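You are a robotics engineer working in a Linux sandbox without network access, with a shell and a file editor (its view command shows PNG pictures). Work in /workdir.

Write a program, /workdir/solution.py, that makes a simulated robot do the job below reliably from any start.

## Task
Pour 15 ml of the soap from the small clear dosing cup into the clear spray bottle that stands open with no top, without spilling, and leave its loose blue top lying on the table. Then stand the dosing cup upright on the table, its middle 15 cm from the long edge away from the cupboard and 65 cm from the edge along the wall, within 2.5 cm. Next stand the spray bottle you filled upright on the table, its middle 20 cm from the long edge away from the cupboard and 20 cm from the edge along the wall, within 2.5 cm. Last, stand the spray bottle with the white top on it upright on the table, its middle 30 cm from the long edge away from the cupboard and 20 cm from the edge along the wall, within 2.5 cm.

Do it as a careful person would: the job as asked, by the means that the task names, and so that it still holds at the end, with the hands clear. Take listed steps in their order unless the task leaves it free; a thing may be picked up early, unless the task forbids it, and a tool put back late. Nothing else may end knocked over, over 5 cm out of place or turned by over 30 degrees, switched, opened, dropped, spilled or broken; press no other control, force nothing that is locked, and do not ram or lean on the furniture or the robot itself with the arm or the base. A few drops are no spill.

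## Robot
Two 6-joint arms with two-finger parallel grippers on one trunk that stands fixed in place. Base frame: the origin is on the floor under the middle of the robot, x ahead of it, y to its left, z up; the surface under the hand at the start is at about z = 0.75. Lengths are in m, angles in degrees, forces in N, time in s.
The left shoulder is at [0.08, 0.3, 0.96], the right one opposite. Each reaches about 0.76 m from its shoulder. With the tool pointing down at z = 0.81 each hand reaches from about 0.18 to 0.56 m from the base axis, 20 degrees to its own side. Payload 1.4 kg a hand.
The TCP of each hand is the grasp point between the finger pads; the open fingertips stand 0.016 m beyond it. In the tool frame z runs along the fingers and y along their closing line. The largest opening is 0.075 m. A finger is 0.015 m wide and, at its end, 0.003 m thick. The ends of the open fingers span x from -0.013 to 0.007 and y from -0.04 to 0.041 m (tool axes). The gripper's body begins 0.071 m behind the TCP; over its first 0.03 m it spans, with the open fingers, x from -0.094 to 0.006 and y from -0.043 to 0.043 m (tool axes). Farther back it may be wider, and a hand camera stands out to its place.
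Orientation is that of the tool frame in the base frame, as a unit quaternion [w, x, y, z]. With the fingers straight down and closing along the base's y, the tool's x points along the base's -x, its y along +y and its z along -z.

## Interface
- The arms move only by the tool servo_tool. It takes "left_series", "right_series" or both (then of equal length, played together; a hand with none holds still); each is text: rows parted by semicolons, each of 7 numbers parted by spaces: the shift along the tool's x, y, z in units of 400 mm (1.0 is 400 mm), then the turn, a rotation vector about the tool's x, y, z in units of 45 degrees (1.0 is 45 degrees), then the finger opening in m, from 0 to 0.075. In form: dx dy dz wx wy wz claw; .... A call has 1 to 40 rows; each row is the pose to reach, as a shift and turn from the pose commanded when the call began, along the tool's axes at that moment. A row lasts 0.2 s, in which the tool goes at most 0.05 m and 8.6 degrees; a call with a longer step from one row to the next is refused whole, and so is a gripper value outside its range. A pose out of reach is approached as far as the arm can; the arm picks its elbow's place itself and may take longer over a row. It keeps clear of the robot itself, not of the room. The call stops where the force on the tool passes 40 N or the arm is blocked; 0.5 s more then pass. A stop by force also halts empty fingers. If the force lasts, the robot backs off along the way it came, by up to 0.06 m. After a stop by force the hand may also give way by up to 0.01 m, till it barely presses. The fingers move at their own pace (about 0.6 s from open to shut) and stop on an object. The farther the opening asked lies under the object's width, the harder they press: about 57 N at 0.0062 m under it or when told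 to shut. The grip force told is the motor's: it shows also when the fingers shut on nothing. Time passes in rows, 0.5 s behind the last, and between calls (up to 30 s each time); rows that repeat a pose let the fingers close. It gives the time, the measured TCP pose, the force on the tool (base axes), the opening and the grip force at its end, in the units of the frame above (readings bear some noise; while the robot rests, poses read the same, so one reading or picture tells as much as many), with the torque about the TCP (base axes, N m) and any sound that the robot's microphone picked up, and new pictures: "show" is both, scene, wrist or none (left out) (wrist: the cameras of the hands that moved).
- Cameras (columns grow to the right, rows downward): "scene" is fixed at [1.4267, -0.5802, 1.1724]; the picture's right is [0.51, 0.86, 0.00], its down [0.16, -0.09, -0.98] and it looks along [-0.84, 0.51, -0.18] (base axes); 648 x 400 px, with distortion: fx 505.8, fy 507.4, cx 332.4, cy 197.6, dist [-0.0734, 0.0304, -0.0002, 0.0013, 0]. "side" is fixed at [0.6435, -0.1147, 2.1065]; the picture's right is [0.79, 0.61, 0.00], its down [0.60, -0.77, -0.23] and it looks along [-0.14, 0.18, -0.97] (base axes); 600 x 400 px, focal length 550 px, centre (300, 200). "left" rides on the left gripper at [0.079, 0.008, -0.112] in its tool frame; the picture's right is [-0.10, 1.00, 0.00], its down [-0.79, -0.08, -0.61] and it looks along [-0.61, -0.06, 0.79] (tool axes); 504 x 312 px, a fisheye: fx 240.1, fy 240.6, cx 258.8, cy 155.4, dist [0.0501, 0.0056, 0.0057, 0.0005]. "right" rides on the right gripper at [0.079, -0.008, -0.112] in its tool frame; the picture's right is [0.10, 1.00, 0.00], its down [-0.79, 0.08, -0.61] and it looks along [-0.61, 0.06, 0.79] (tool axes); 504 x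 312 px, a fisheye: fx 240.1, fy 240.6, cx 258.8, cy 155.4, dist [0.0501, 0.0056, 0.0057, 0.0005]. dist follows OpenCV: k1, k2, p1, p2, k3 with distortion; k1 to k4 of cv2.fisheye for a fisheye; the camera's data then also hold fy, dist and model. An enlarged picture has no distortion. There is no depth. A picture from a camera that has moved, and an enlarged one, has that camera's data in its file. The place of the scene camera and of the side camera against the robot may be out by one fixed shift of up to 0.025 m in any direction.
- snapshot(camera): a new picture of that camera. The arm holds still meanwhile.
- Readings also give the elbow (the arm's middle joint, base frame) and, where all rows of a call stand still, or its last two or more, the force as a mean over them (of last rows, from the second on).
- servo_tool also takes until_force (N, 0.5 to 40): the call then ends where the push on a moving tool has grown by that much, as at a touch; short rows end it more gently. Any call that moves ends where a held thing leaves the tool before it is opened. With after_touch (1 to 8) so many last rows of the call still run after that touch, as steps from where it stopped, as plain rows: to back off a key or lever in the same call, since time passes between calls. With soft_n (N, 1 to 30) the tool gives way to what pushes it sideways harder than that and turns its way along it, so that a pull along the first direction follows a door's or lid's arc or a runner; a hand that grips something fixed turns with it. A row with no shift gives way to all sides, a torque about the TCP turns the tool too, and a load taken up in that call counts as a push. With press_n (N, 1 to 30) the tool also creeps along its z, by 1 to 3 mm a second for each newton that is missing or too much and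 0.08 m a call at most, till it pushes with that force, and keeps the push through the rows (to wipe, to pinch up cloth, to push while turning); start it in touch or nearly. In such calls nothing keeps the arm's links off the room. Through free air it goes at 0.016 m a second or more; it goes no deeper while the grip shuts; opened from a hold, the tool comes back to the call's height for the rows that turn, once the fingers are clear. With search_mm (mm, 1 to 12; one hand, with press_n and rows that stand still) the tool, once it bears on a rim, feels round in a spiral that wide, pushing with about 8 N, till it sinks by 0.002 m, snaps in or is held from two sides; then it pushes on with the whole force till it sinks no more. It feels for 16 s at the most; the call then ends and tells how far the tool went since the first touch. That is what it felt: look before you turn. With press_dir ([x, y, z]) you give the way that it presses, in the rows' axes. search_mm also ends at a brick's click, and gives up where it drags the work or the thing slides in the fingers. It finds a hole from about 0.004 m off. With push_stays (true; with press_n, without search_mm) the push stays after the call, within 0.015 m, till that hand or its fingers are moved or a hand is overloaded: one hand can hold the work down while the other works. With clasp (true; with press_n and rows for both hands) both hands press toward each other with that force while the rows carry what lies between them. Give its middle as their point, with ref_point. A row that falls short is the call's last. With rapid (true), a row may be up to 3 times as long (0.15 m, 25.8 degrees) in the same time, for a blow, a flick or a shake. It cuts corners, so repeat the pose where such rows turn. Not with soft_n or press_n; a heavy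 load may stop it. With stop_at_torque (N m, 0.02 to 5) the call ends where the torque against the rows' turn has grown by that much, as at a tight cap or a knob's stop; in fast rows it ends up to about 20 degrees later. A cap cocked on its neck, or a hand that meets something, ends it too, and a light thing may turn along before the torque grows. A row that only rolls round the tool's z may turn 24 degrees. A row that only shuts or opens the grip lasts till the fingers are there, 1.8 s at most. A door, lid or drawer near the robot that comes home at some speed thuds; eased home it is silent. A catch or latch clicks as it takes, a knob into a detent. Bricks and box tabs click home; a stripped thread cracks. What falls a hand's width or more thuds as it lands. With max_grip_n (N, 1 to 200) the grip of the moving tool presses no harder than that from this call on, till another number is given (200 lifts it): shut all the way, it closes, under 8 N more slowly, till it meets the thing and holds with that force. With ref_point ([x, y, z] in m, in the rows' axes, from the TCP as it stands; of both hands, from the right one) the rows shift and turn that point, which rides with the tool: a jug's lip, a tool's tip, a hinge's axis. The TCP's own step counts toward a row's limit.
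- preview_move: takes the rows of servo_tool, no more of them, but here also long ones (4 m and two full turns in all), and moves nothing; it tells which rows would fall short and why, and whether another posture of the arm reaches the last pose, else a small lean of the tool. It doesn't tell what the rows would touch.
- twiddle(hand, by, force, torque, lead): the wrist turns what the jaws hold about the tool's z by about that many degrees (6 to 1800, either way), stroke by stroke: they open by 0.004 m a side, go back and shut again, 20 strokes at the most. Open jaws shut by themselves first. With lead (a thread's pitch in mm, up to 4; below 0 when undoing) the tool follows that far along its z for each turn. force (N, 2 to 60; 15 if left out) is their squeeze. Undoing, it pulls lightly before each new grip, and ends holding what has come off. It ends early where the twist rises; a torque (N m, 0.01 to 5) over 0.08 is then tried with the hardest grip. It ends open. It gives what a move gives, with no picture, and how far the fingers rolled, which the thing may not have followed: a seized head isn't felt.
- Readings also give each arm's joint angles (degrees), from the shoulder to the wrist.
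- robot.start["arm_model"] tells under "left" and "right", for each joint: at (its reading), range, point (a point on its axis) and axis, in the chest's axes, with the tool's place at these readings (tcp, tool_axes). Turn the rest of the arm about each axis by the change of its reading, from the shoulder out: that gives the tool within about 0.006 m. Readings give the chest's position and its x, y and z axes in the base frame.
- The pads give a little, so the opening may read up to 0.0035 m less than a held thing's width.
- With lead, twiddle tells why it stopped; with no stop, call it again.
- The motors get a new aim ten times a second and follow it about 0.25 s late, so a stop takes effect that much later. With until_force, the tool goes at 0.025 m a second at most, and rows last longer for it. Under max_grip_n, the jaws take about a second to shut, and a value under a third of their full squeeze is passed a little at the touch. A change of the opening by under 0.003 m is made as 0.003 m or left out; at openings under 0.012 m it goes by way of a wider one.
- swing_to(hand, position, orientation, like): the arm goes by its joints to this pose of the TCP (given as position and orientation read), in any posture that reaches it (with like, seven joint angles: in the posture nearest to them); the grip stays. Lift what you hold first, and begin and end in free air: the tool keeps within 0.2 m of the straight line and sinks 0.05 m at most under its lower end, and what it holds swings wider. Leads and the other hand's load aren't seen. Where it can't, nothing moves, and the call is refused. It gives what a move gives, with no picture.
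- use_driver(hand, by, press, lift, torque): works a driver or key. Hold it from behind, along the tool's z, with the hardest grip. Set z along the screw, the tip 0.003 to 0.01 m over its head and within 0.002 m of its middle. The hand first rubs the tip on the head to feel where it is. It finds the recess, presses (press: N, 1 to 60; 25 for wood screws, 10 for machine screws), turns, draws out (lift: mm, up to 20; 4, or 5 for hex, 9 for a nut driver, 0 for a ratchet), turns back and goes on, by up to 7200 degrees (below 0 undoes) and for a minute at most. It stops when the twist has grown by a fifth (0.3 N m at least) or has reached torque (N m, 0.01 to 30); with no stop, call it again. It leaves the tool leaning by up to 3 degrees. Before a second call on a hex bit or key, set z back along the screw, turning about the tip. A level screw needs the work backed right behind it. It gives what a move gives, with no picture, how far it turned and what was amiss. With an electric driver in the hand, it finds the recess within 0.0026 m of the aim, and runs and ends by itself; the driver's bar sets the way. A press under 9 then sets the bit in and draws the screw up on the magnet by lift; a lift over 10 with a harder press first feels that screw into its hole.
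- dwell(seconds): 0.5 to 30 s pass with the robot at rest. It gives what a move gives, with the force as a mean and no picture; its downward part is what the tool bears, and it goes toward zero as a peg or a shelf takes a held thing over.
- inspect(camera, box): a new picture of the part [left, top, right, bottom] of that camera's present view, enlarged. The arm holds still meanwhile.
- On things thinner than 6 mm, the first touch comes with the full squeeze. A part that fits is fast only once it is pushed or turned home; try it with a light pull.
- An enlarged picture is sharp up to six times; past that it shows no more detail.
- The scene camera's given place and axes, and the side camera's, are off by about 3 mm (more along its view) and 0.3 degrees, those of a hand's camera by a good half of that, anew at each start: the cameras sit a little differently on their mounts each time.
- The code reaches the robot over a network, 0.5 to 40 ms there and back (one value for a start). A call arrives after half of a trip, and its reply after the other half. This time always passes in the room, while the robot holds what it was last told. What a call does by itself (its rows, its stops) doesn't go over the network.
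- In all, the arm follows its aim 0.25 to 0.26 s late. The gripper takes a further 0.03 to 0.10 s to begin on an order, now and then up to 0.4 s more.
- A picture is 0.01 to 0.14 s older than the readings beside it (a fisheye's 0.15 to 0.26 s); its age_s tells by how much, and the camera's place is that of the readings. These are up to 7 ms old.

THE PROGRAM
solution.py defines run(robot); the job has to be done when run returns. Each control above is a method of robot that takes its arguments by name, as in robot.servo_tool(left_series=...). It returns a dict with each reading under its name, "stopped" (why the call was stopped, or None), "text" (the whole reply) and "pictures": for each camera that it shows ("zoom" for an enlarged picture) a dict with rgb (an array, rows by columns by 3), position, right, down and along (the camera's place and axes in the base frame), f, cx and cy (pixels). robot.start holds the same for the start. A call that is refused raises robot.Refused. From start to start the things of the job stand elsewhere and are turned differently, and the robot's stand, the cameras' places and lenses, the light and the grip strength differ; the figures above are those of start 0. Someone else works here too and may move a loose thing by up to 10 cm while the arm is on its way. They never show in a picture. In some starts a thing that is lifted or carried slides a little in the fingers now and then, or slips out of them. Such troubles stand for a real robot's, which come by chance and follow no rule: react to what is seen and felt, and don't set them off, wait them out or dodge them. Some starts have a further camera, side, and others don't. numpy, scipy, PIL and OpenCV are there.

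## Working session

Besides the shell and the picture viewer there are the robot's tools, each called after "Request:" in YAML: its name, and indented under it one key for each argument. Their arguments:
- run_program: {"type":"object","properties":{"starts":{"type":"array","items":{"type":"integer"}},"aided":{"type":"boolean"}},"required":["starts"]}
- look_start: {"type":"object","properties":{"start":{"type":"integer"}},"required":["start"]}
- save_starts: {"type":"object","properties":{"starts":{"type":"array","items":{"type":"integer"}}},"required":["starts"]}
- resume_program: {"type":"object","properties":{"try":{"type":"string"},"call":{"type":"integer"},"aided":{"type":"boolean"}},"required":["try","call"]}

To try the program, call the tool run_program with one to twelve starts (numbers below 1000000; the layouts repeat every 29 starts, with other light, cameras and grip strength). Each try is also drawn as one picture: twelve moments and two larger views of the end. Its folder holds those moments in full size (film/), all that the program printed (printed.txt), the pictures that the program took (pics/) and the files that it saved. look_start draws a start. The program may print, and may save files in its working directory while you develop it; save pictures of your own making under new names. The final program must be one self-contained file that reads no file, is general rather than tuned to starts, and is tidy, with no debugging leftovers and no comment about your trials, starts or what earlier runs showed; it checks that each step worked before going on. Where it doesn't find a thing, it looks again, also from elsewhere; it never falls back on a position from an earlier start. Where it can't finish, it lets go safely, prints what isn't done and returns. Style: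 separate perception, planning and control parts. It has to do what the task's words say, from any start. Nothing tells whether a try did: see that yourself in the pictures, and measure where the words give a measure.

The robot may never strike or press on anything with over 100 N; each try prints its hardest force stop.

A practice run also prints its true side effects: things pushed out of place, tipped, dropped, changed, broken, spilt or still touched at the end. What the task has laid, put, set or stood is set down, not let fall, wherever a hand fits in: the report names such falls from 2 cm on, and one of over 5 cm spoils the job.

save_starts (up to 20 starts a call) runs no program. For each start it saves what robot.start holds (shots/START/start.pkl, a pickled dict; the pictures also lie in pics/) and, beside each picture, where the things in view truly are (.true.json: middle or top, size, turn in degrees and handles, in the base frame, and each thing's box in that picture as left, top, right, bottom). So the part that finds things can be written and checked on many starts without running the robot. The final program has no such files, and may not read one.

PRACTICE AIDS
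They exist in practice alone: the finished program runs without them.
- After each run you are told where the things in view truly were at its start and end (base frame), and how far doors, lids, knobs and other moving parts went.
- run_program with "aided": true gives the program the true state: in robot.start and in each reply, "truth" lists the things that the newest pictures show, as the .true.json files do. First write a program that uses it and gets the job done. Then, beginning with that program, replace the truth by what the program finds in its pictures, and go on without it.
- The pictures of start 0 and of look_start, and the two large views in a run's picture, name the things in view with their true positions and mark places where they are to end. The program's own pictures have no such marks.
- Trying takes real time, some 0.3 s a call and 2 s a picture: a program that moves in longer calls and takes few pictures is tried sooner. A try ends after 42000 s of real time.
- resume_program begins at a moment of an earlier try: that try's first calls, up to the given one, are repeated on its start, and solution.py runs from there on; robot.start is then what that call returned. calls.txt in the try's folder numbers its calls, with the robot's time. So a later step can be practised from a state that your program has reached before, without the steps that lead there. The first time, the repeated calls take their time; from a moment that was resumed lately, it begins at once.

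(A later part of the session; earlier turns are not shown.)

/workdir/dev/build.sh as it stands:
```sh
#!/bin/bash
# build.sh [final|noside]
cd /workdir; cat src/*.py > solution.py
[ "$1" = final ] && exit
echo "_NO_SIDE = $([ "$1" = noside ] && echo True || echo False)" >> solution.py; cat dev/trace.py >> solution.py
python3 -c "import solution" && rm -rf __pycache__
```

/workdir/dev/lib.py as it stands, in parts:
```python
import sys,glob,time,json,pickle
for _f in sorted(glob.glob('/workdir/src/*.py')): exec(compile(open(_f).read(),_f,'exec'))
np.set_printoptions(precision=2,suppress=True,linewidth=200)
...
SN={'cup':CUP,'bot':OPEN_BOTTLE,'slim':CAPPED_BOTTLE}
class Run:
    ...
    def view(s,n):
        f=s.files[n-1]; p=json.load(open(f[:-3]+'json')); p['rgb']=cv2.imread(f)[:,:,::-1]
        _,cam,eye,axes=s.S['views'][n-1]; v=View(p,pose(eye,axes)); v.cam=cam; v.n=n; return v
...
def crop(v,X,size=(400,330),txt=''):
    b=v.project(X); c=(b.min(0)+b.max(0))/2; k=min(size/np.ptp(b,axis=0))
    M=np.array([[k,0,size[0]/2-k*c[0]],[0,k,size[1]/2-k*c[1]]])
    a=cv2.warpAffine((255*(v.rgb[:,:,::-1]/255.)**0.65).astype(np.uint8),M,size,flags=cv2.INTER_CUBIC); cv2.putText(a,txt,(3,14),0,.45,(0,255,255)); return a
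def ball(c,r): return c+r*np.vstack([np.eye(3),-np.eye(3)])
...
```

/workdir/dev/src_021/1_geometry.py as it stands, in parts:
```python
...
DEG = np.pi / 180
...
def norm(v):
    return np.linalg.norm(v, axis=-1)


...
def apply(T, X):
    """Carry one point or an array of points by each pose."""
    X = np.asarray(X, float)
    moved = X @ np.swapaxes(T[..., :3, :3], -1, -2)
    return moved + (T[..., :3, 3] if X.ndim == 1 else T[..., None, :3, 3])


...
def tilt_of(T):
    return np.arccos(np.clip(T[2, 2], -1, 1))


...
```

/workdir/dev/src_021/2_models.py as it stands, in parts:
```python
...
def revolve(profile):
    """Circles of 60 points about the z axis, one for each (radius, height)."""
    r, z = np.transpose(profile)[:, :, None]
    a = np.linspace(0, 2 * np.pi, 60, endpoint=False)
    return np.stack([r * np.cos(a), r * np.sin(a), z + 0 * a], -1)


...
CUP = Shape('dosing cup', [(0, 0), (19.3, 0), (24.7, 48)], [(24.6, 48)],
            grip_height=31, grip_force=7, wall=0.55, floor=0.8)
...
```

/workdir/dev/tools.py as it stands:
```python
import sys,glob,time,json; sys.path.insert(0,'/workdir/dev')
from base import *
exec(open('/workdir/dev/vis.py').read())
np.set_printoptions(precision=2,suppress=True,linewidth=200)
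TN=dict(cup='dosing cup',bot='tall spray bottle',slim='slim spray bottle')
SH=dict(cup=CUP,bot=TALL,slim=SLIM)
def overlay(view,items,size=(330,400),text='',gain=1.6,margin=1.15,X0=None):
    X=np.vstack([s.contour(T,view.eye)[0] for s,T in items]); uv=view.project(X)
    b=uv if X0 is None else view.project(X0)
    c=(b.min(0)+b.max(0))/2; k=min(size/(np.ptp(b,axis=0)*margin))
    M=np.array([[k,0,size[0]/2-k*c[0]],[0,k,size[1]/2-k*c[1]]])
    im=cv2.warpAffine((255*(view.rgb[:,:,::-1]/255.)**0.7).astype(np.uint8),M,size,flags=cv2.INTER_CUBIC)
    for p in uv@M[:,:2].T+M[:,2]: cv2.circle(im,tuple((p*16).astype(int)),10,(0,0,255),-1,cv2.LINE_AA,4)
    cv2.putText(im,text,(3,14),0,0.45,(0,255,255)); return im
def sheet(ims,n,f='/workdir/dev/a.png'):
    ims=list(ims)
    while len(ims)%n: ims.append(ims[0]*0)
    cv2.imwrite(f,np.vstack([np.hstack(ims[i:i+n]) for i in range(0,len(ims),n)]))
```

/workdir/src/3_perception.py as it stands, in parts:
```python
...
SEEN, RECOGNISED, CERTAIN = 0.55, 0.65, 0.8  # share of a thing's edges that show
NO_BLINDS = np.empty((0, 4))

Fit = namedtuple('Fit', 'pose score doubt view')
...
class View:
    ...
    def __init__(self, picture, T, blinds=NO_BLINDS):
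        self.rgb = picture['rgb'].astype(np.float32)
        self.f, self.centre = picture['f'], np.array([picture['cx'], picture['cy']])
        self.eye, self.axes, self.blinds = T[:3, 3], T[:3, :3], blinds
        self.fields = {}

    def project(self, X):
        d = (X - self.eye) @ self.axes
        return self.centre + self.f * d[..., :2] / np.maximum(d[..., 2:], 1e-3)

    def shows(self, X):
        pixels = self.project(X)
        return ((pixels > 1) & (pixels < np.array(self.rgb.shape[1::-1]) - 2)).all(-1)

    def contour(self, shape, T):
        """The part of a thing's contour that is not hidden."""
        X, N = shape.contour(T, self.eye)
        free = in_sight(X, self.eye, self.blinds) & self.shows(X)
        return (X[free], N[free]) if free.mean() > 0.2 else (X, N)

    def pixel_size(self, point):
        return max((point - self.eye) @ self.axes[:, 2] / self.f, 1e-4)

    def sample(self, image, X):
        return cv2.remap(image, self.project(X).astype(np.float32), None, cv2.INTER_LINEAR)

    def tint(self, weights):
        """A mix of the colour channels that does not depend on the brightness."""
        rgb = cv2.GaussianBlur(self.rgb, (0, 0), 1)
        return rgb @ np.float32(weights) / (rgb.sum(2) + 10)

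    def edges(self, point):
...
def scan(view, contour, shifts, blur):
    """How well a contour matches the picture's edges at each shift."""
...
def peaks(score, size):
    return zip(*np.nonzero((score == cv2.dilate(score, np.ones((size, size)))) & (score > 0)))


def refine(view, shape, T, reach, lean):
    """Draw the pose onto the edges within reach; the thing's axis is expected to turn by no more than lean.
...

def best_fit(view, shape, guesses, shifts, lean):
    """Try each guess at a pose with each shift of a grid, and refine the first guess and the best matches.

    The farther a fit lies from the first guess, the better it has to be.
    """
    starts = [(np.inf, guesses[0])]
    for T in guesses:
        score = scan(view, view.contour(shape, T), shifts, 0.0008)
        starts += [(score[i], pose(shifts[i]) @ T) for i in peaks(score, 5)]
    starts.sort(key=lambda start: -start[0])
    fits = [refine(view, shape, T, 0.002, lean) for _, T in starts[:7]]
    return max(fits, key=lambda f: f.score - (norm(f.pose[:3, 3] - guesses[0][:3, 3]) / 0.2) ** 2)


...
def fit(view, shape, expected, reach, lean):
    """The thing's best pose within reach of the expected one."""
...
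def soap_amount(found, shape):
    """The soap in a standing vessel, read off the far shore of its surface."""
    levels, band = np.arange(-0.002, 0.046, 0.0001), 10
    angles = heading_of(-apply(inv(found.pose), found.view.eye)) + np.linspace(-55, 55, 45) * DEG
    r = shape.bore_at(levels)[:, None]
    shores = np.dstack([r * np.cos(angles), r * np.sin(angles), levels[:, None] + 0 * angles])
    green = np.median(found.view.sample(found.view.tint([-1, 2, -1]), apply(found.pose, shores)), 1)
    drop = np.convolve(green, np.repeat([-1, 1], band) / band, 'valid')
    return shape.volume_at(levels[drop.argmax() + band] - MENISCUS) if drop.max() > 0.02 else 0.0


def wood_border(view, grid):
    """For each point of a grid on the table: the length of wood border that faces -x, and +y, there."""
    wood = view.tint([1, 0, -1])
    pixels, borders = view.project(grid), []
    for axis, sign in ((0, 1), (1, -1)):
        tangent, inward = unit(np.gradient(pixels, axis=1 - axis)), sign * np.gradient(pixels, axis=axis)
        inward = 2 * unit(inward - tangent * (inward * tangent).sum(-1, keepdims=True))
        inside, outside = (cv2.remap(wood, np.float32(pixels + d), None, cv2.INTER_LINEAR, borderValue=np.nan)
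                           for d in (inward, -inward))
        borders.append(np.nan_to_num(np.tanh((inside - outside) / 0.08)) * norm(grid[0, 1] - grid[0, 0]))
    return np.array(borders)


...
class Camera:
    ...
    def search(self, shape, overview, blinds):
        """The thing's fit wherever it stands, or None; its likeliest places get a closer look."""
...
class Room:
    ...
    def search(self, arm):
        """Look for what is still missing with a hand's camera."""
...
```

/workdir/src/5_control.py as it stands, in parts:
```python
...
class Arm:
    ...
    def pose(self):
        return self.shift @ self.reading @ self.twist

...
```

View /workdir/dev/a.png

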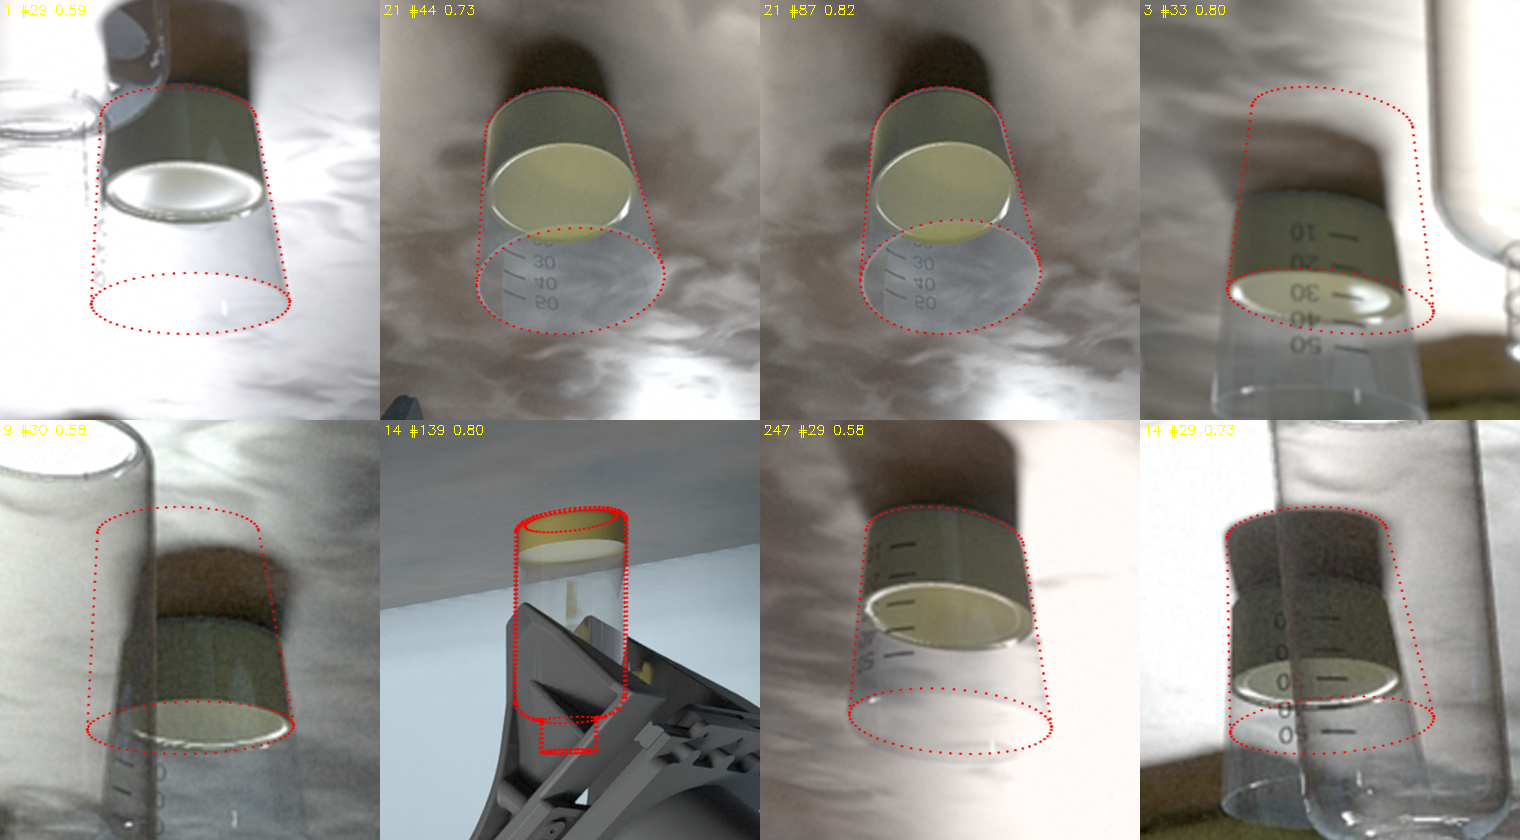

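```bash
cd /workdir/dev; cat > t.py <<'E'
import lib
from lib import *
import multiprocessing as mp
def bf(view, shape, guesses, shifts, lean):
    starts = [(np.inf, guesses[0])]
    for T in guesses:
        score = scan(view, view.contour(shape, T), shifts, 0.0008)
        starts += [(score[i], pose(shifts[i]) @ T) for i in peaks(score, 5)]
    starts.sort(key=lambda start: -start[0])
    fits = [refine(view, shape, T, 0.002, lean) for _, T in starts[:16]]
    g=view.tint([-1,2,-1])
    return [(f, norm(f.pose[:3, 3] - guesses[0][:3, 3]), np.median(view.sample(g,apply(f.pose,revolve([(.6*shape.radius,.002)]))))) for f in fits]
lib.best_fit=bf
def one(a):
    s,n=a
    r=Run('021*t'+s); f=r.fits(n)[0]
    v=r.view(f[0]); v.eye,v.axes,v.blinds=f[8],f[9],f[10]
    C=fit(v,SN[f[2]],f[3],f[4],f[5]); seen=[]; out=[]
    for k,(F,d,g) in enumerate(C):
        p=v.project(F.pose[:3,3])*v.pixel_size(F.pose[:3,3])
        if all(norm(p-q)>0.004 or F.score>sc+.05 for q,sc in seen): seen.append((p,F.score)); out.append('%d: %.2f d%.0f g%.3f'%(k,F.score,d*1e3,g))
    return '%s #%d '%a+' | '.join(out)
with mp.Pool(2) as p: print(*p.map(one,(('1',29),('21',44),('21',87),('3',33),('9',30),('247',29),('14',29),('5',30),('0',32),('20',33))),sep='\n')
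E
python3 t.py
```

```text
1 #29 0: 0.23 d38 g-0.007 | 1: 0.59 d37 g0.065 | 3: 0.42 d74 g0.041 | 4: 0.77 d99 g-0.010 | 5: 0.36 d76 g-0.015 | 8: 0.29 d35 g-0.007 | 9: 0.62 d80 g-0.012 | 10: 0.30 d39 g0.018 | 11: 0.28 d36 g-0.000 | 12: 0.33 d51 g-0.007 | 13: 0.38 d28 g-0.008 | 14: 0.28 d57 g-0.009 | 15: 0.37 d45 g0.016
21 #44 0: 0.11 d8 g0.007 | 1: 0.73 d46 g0.104 | 3: 0.81 d93 g0.077 | 4: 0.62 d52 g0.105 | 10: 0.72 d82 g0.072 | 14: 0.45 d61 g0.040 | 15: 0.47 d56 g0.105
21 #87 0: 0.28 d20 g0.081 | 1: 0.81 d12 g0.103 | 3: 0.81 d86 g0.079 | 6: 0.48 d51 g0.069 | 13: 0.35 d25 g0.012 | 15: 0.48 d39 g0.064
3 #33 0: 0.24 d10 g0.010 | 1: 0.60 d38 g0.100 | 2: 0.26 d48 g0.004 | 3: 0.80 d69 g0.006 | 4: 0.25 d45 g0.005 | 5: 0.22 d47 g0.004 | 6: 0.41 d89 g0.108 | 7: 0.59 d54 g0.102 | 8: 0.40 d57 g0.010 | 9: 0.41 d48 g0.004 | 10: 0.27 d39 g0.006 | 13: 0.41 d87 g0.010 | 14: 0.34 d43 g0.015 | 15: 0.40 d58 g0.014
9 #30 0: 0.12 d3 g0.019 | 1: 0.45 d41 g0.025 | 2: 0.51 d26 g0.022 | 3: 0.54 d45 g0.021 | 4: 0.41 d26 g0.024 | 5: 0.33 d101 g0.022 | 8: 0.52 d49 g0.021 | 10: 0.58 d43 g0.022 | 12: 0.33 d95 g0.021 | 13: 0.40 d50 g0.060 | 14: 0.38 d35 g0.108 | 15: 0.43 d50 g0.113
247 #29 0: 0.58 d12 g0.070 | 1: 0.62 d50 g-0.015 | 2: 0.62 d45 g-0.014 | 7: 0.44 d53 g0.054 | 9: 0.57 d40 g-0.014 | 14: 0.37 d16 g0.023 | 15: 0.35 d71 g-0.009
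14 #29 0: 0.42 d13 g0.004 | 1: 0.73 d49 g0.002 | 3: 0.59 d33 g0.067 | 4: 0.60 d21 g0.060 | 6: 0.56 d12 g0.003 | 8: 0.62 d52 g0.002 | 9: 0.59 d35 g0.029 | 12: 0.61 d46 g0.002 | 14: 0.61 d22 g0.001 | 15: 0.68 d38 g0.000
5 #30 0: 0.82 d118 g0.008 | 1: 0.77 d26 g0.092 | 3: 0.48 d15 g0.009 | 6: 0.53 d42 g0.065 | 9: 0.43 d63 g0.011 | 11: 0.70 d97 g0.008
0 #32 0: 0.34 d7 g0.004 | 1: 0.70 d31 g0.108 | 2: 0.51 d52 g0.006 | 3: 0.53 d85 g0.034 | 8: 0.54 d95 g0.045 | 12: 0.33 d55 g-0.001 | 14: 0.49 d36 g0.034
20 #33 0: 0.46 d21 g0.005 | 1: 0.67 d41 g0.100 | 2: 0.51 d23 g0.009 | 3: 0.43 d48 g0.008 | 6: 0.39 d27 g0.069 | 9: 0.47 d90 g0.082 | 11: 0.48 d73 g0.078 | 15: 0.52 d80 g0.081
```

```bash
cd /workdir && cat > dev/ed.py <<'E'
def sub(f,a,b,n=1):
    s=open(f).read(); assert s.count(a)==n,(f,a,s.count(a))
    open(f,'w').write(s.replace(a,b))
G,M,P,L,C,J=['/workdir/src/'+x for x in ('1_geometry.py','2_models.py','3_perception.py','4_planning.py','5_control.py','6_job.py')]
E
cd dev && python3 - <<'E'
from ed import *
sub(P,'''NO_BLINDS = np.empty((0, 4))
''','''SOAP, WOOD = (-1, 2, -1), (1, 0, -1)  # mixes of red, green and blue in which these stand out
NO_BLINDS = np.empty((0, 4))
''')
sub(P,'''    def tint(self, weights):
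        """A mix of the colour channels that does not depend on the brightness."""
        rgb = cv2.GaussianBlur(self.rgb, (0, 0), 1)
        return rgb @ np.float32(weights) / (rgb.sum(2) + 10)
''','''    def tint(self, mix):
        """A mix of the colour channels that does not depend on the brightness."""
        if mix not in self.tints:
            rgb = cv2.GaussianBlur(self.rgb, (0, 0), 1)
            self.tints[mix] = rgb @ np.float32(mix) / (rgb.sum(2) + 10)
        return self.tints[mix]
''')
sub(P,"        self.fields = {}\n","        self.fields, self.tints = {}, {}\n")
sub(P,"tint([-1, 2, -1])","tint(SOAP)")
sub(P,"tint([1, 0, -1])","tint(WOOD)",2)
sub(P,'''def best_fit(view''','''def lacks_soap(found):
    """From 0 to 1: how little of the soap's colour shows at a vessel's foot."""
    green = found.view.sample(found.view.tint(SOAP), apply(found.pose, revolve([(0.014, 0.002)])))
    return np.interp(np.median(green), [0.02, 0.05], [1, 0])


def best_fit(view''')
sub(P,'''    return max(fits, key=lambda f: f.score - (norm''','''    if shape is CUP and tilt_of(guesses[0]) < 10 * DEG:  # against the light, its soap and shadow look like a cup
        fits = [found._replace(score=found.score - 0.25 * lacks_soap(found)) for found in fits]
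    return max(fits, key=lambda f: f.score - (norm''')
E
cat t_tab.py; python3 t_tab.py 021; cat > t.py <<'E'
from lib import *
for d in sorted(glob.glob('/workdir/runs/021*')):
    r=Run(d.split('/')[-1]); G={}
    for f in r.S['fits']:
        if f[2]=='cup' and tilt_of(f[6])<10*DEG and f[7]>0.8:
            v=r.view(f[0]); v.eye,v.axes=f[8],f[9]
            G.setdefault(f[1],[]).append(np.median(v.sample(v.tint(SOAP), apply(f[6], revolve([(0.014, 0.002)])))))
    print(d.split('start')[1],*['%s %.3f %.3f'%(k,min(g),np.median(g)) for k,g in G.items()])
E
python3 t.py
```

```text
from lib import *
import re
for d in sorted(glob.glob('/workdir/runs/%s*'%sys.argv[1])):
    t=open(d+'/trace.txt').read(); S=pickle.load(open(d+'/trace.pkl','rb'))
    tab=np.array(eval(re.search(r'table \(array\((\[.*?\])',t).group(1)))
    true=(np.array(S['truth']['table top']['top'])+[-0.47,0.625,0])*1e3
    u=re.search(r'update (.*)',t).group(1); offs=np.array([[float(x) for x in m.split()] for m in re.findall(r'vs truth \[(.*?)\]',u)])
    print(d[-10:],true,'err',tab-true-offs.mean(0), S['truth']['table top'])
021_start0 [280. 500. 750.] err [ 4.6 -1.8  0. ] {'name': 'table top', 'top': [0.75, -0.125, 0.75], 'size': [0.89, 1.21], 'yaw': 0.0}
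021_start1 [280. 450. 750.] err [4.67 1.67 0.  ] {'name': 'table top', 'top': [0.75, -0.175, 0.75], 'size': [0.89, 1.21], 'yaw': 0.0}
21_start14 [280. 450. 750.] err [6.9  4.27 0.  ] {'name': 'table top', 'top': [0.75, -0.175, 0.75], 'size': [0.89, 1.21], 'yaw': 0.0}
021_start2 [330. 500. 750.] err [6.4 6.5 0. ] {'name': 'table top', 'top': [0.8, -0.125, 0.75], 'size': [0.89, 1.21], 'yaw': 0.0}
21_start20 [380. 450. 750.] err [6.1  2.53 0.  ] {'name': 'table top', 'top': [0.85, -0.175, 0.75], 'size': [0.89, 1.21], 'yaw': 0.0}
21_start21 [230. 450. 750.] err [7.   0.57 0.  ] {'name': 'table top', 'top': [0.7, -0.175, 0.75], 'size': [0.89, 1.21], 'yaw': 0.0}
1_start247 [280. 450. 750.] err [5.2  1.97 0.  ] {'name': 'table top', 'top': [0.75, -0.175, 0.75], 'size': [0.89, 1.21], 'yaw': 0.0}
021_start3 [230. 450. 750.] err [ 5.9  -1.33  0.  ] {'name': 'table top', 'top': [0.7, -0.175, 0.75], 'size': [0.89, 1.21], 'yaw': 0.0}
021_start5 [280. 450. 750.] err [3.23 3.17 0.  ] {'name': 'table top', 'top': [0.75, -0.175, 0.75], 'size': [0.89, 1.21], 'yaw': 0.0}
021_start9 [280. 450. 750.] err [ 5.67 -1.03  0.  ] {'name': 'table top', 'top': [0.75, -0.175, 0.75], 'size': [0.89, 1.21], 'yaw': 0.0}
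0 scene 0.061 0.080 side 0.182 0.188 right 0.058 0.084 left 0.081 0.096
1 scene 0.068 0.076 side 0.171 0.171 right 0.056 0.080 left 0.067 0.089
14 scene 0.041 0.076 side 0.161 0.161 right 0.045 0.079 left 0.080 0.080
2 scene 0.052 0.081 side 0.191 0.191 right 0.043 0.089 left 0.012 0.085
20 scene 0.051 0.071 side 0.152 0.153 right 0.053 0.087
21 scene 0.074 0.085 side 0.162 0.164 right 0.035 0.063 left 0.060 0.100
247 scene 0.061 0.087 side 0.011 0.076 right 0.049 0.077
3 scene 0.055 0.083 side 0.169 0.169 right 0.079 0.096 left 0.006 0.006
5 scene 0.057 0.073 side 0.113 0.169 right 0.068 0.094 left 0.008 0.009
9 scene 0.054 0.086 side 0.182 0.182 right 0.070 0.084
```

```bash
cd /workdir/dev && sed -i 's/\[0.02, 0.05\], \[1, 0\]/[0.015, 0.045], [1, 0]/' ../src/3_perception.py && cat > t.py <<'E'
from lib import *
import re
r=Run('021*t0'); ims=[]
t=open(r.d+'/trace.txt').read()
u=re.search(r'update (.*)',t).group(1); offs=np.array([[float(x) for x in m.split()] for m in re.findall(r'vs truth \[(.*?)\]',u)]).mean(0)/1e3
c=np.array([.28,.5,.75])+offs
last={v[1]:v for v in r.S['views']}
for cam in ('scene','side'):
  for p in (c+[0,-.8,0],c+[0,-.4,0],c,c+[.3,0,0]):
    for n in range(1,22):
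        v=r.view(n)
        if v.cam!=cam or r.fits(n): continue
        v.eye=last[cam][2]
        if v.shows(ball(p,.012)).all():
            b=v.project(ball(p,.03)); cc=(b.min(0)+b.max(0))/2; size=np.array([380,330]); k=min(size/np.ptp(b,axis=0))
            im=crop(v,ball(p,.03),(380,330),cam)
            for X in (c+np.outer(np.arange(0,1,.004),[0,-1,0]),c+np.outer(np.arange(0,.9,.004),[1,0,0])):
                for q in (v.project(X)-cc)*k+size/2:
                    if abs(q).max()<1000: cv2.circle(im,tuple(q.astype(int)),1,(0,0,255),-1)
            ims.append(im); break
sheet(ims,4)
E
python3 t.py
```

```text
(no output)
```

View /workdir/dev/a.png

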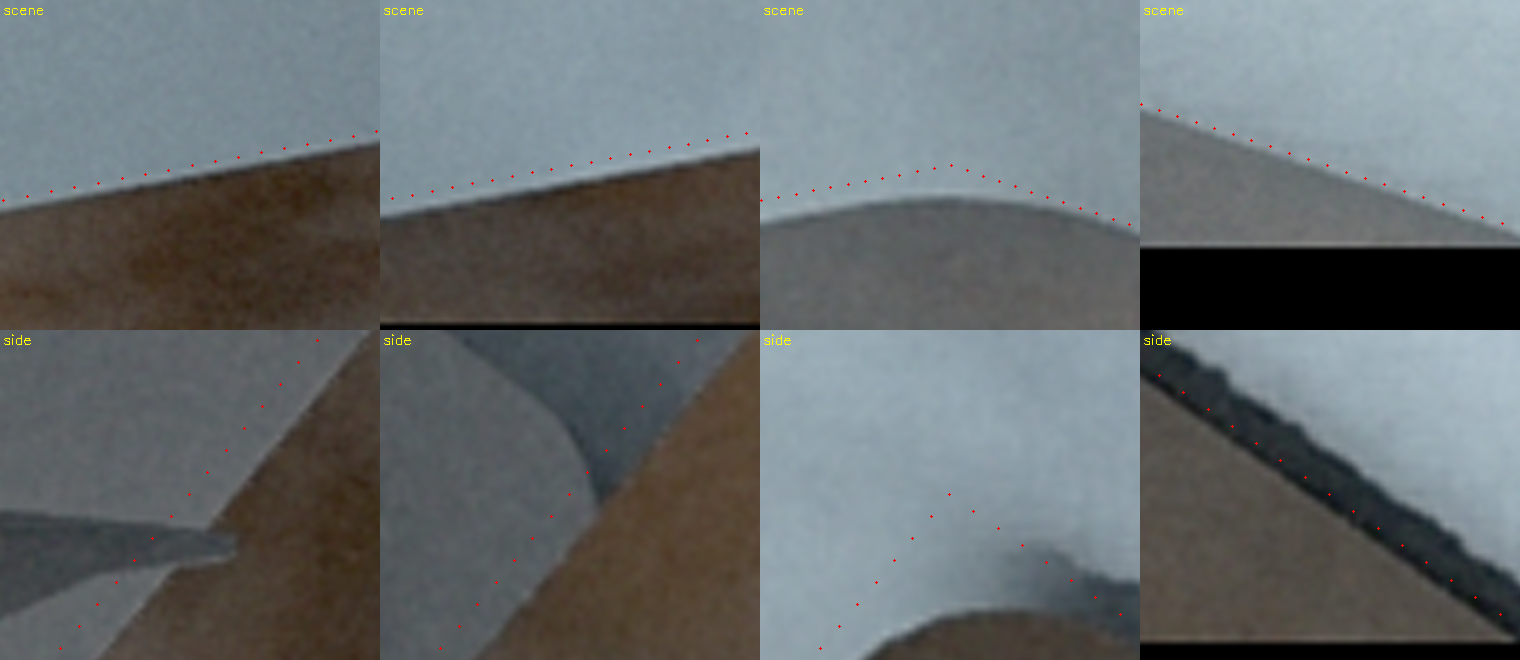

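```bash
cd /workdir; dev/build.sh && cd dev && time python3 fake.py 0 5 21 2>&1 | tail -12
```

```text
 0 Done.  t 126 pics 188 cpu 3 ml 14.9 spill 0.0 [0. 0. 0.] gap 5 table t71 (0.38, 'pour') dosi z0 open z0 spra z0
 5 Done.  t 145 pics 178 cpu 3 ml 14.9 spill 0.0 [0. 1. 0.] gap 7 open t109 (1.56, 'carry the dosing cup') dosi z0 open z0 spra z0
21 Done.  t 143 pics 176 cpu 4 ml 14.9 spill 0.0 [1. 0. 0.] gap 6 open t108 (0.82, 'carry the open spray bottle') dosi z0 open z0 spra z0
real	0m10.405s
user	0m10.448s
sys	0m0.108s
```

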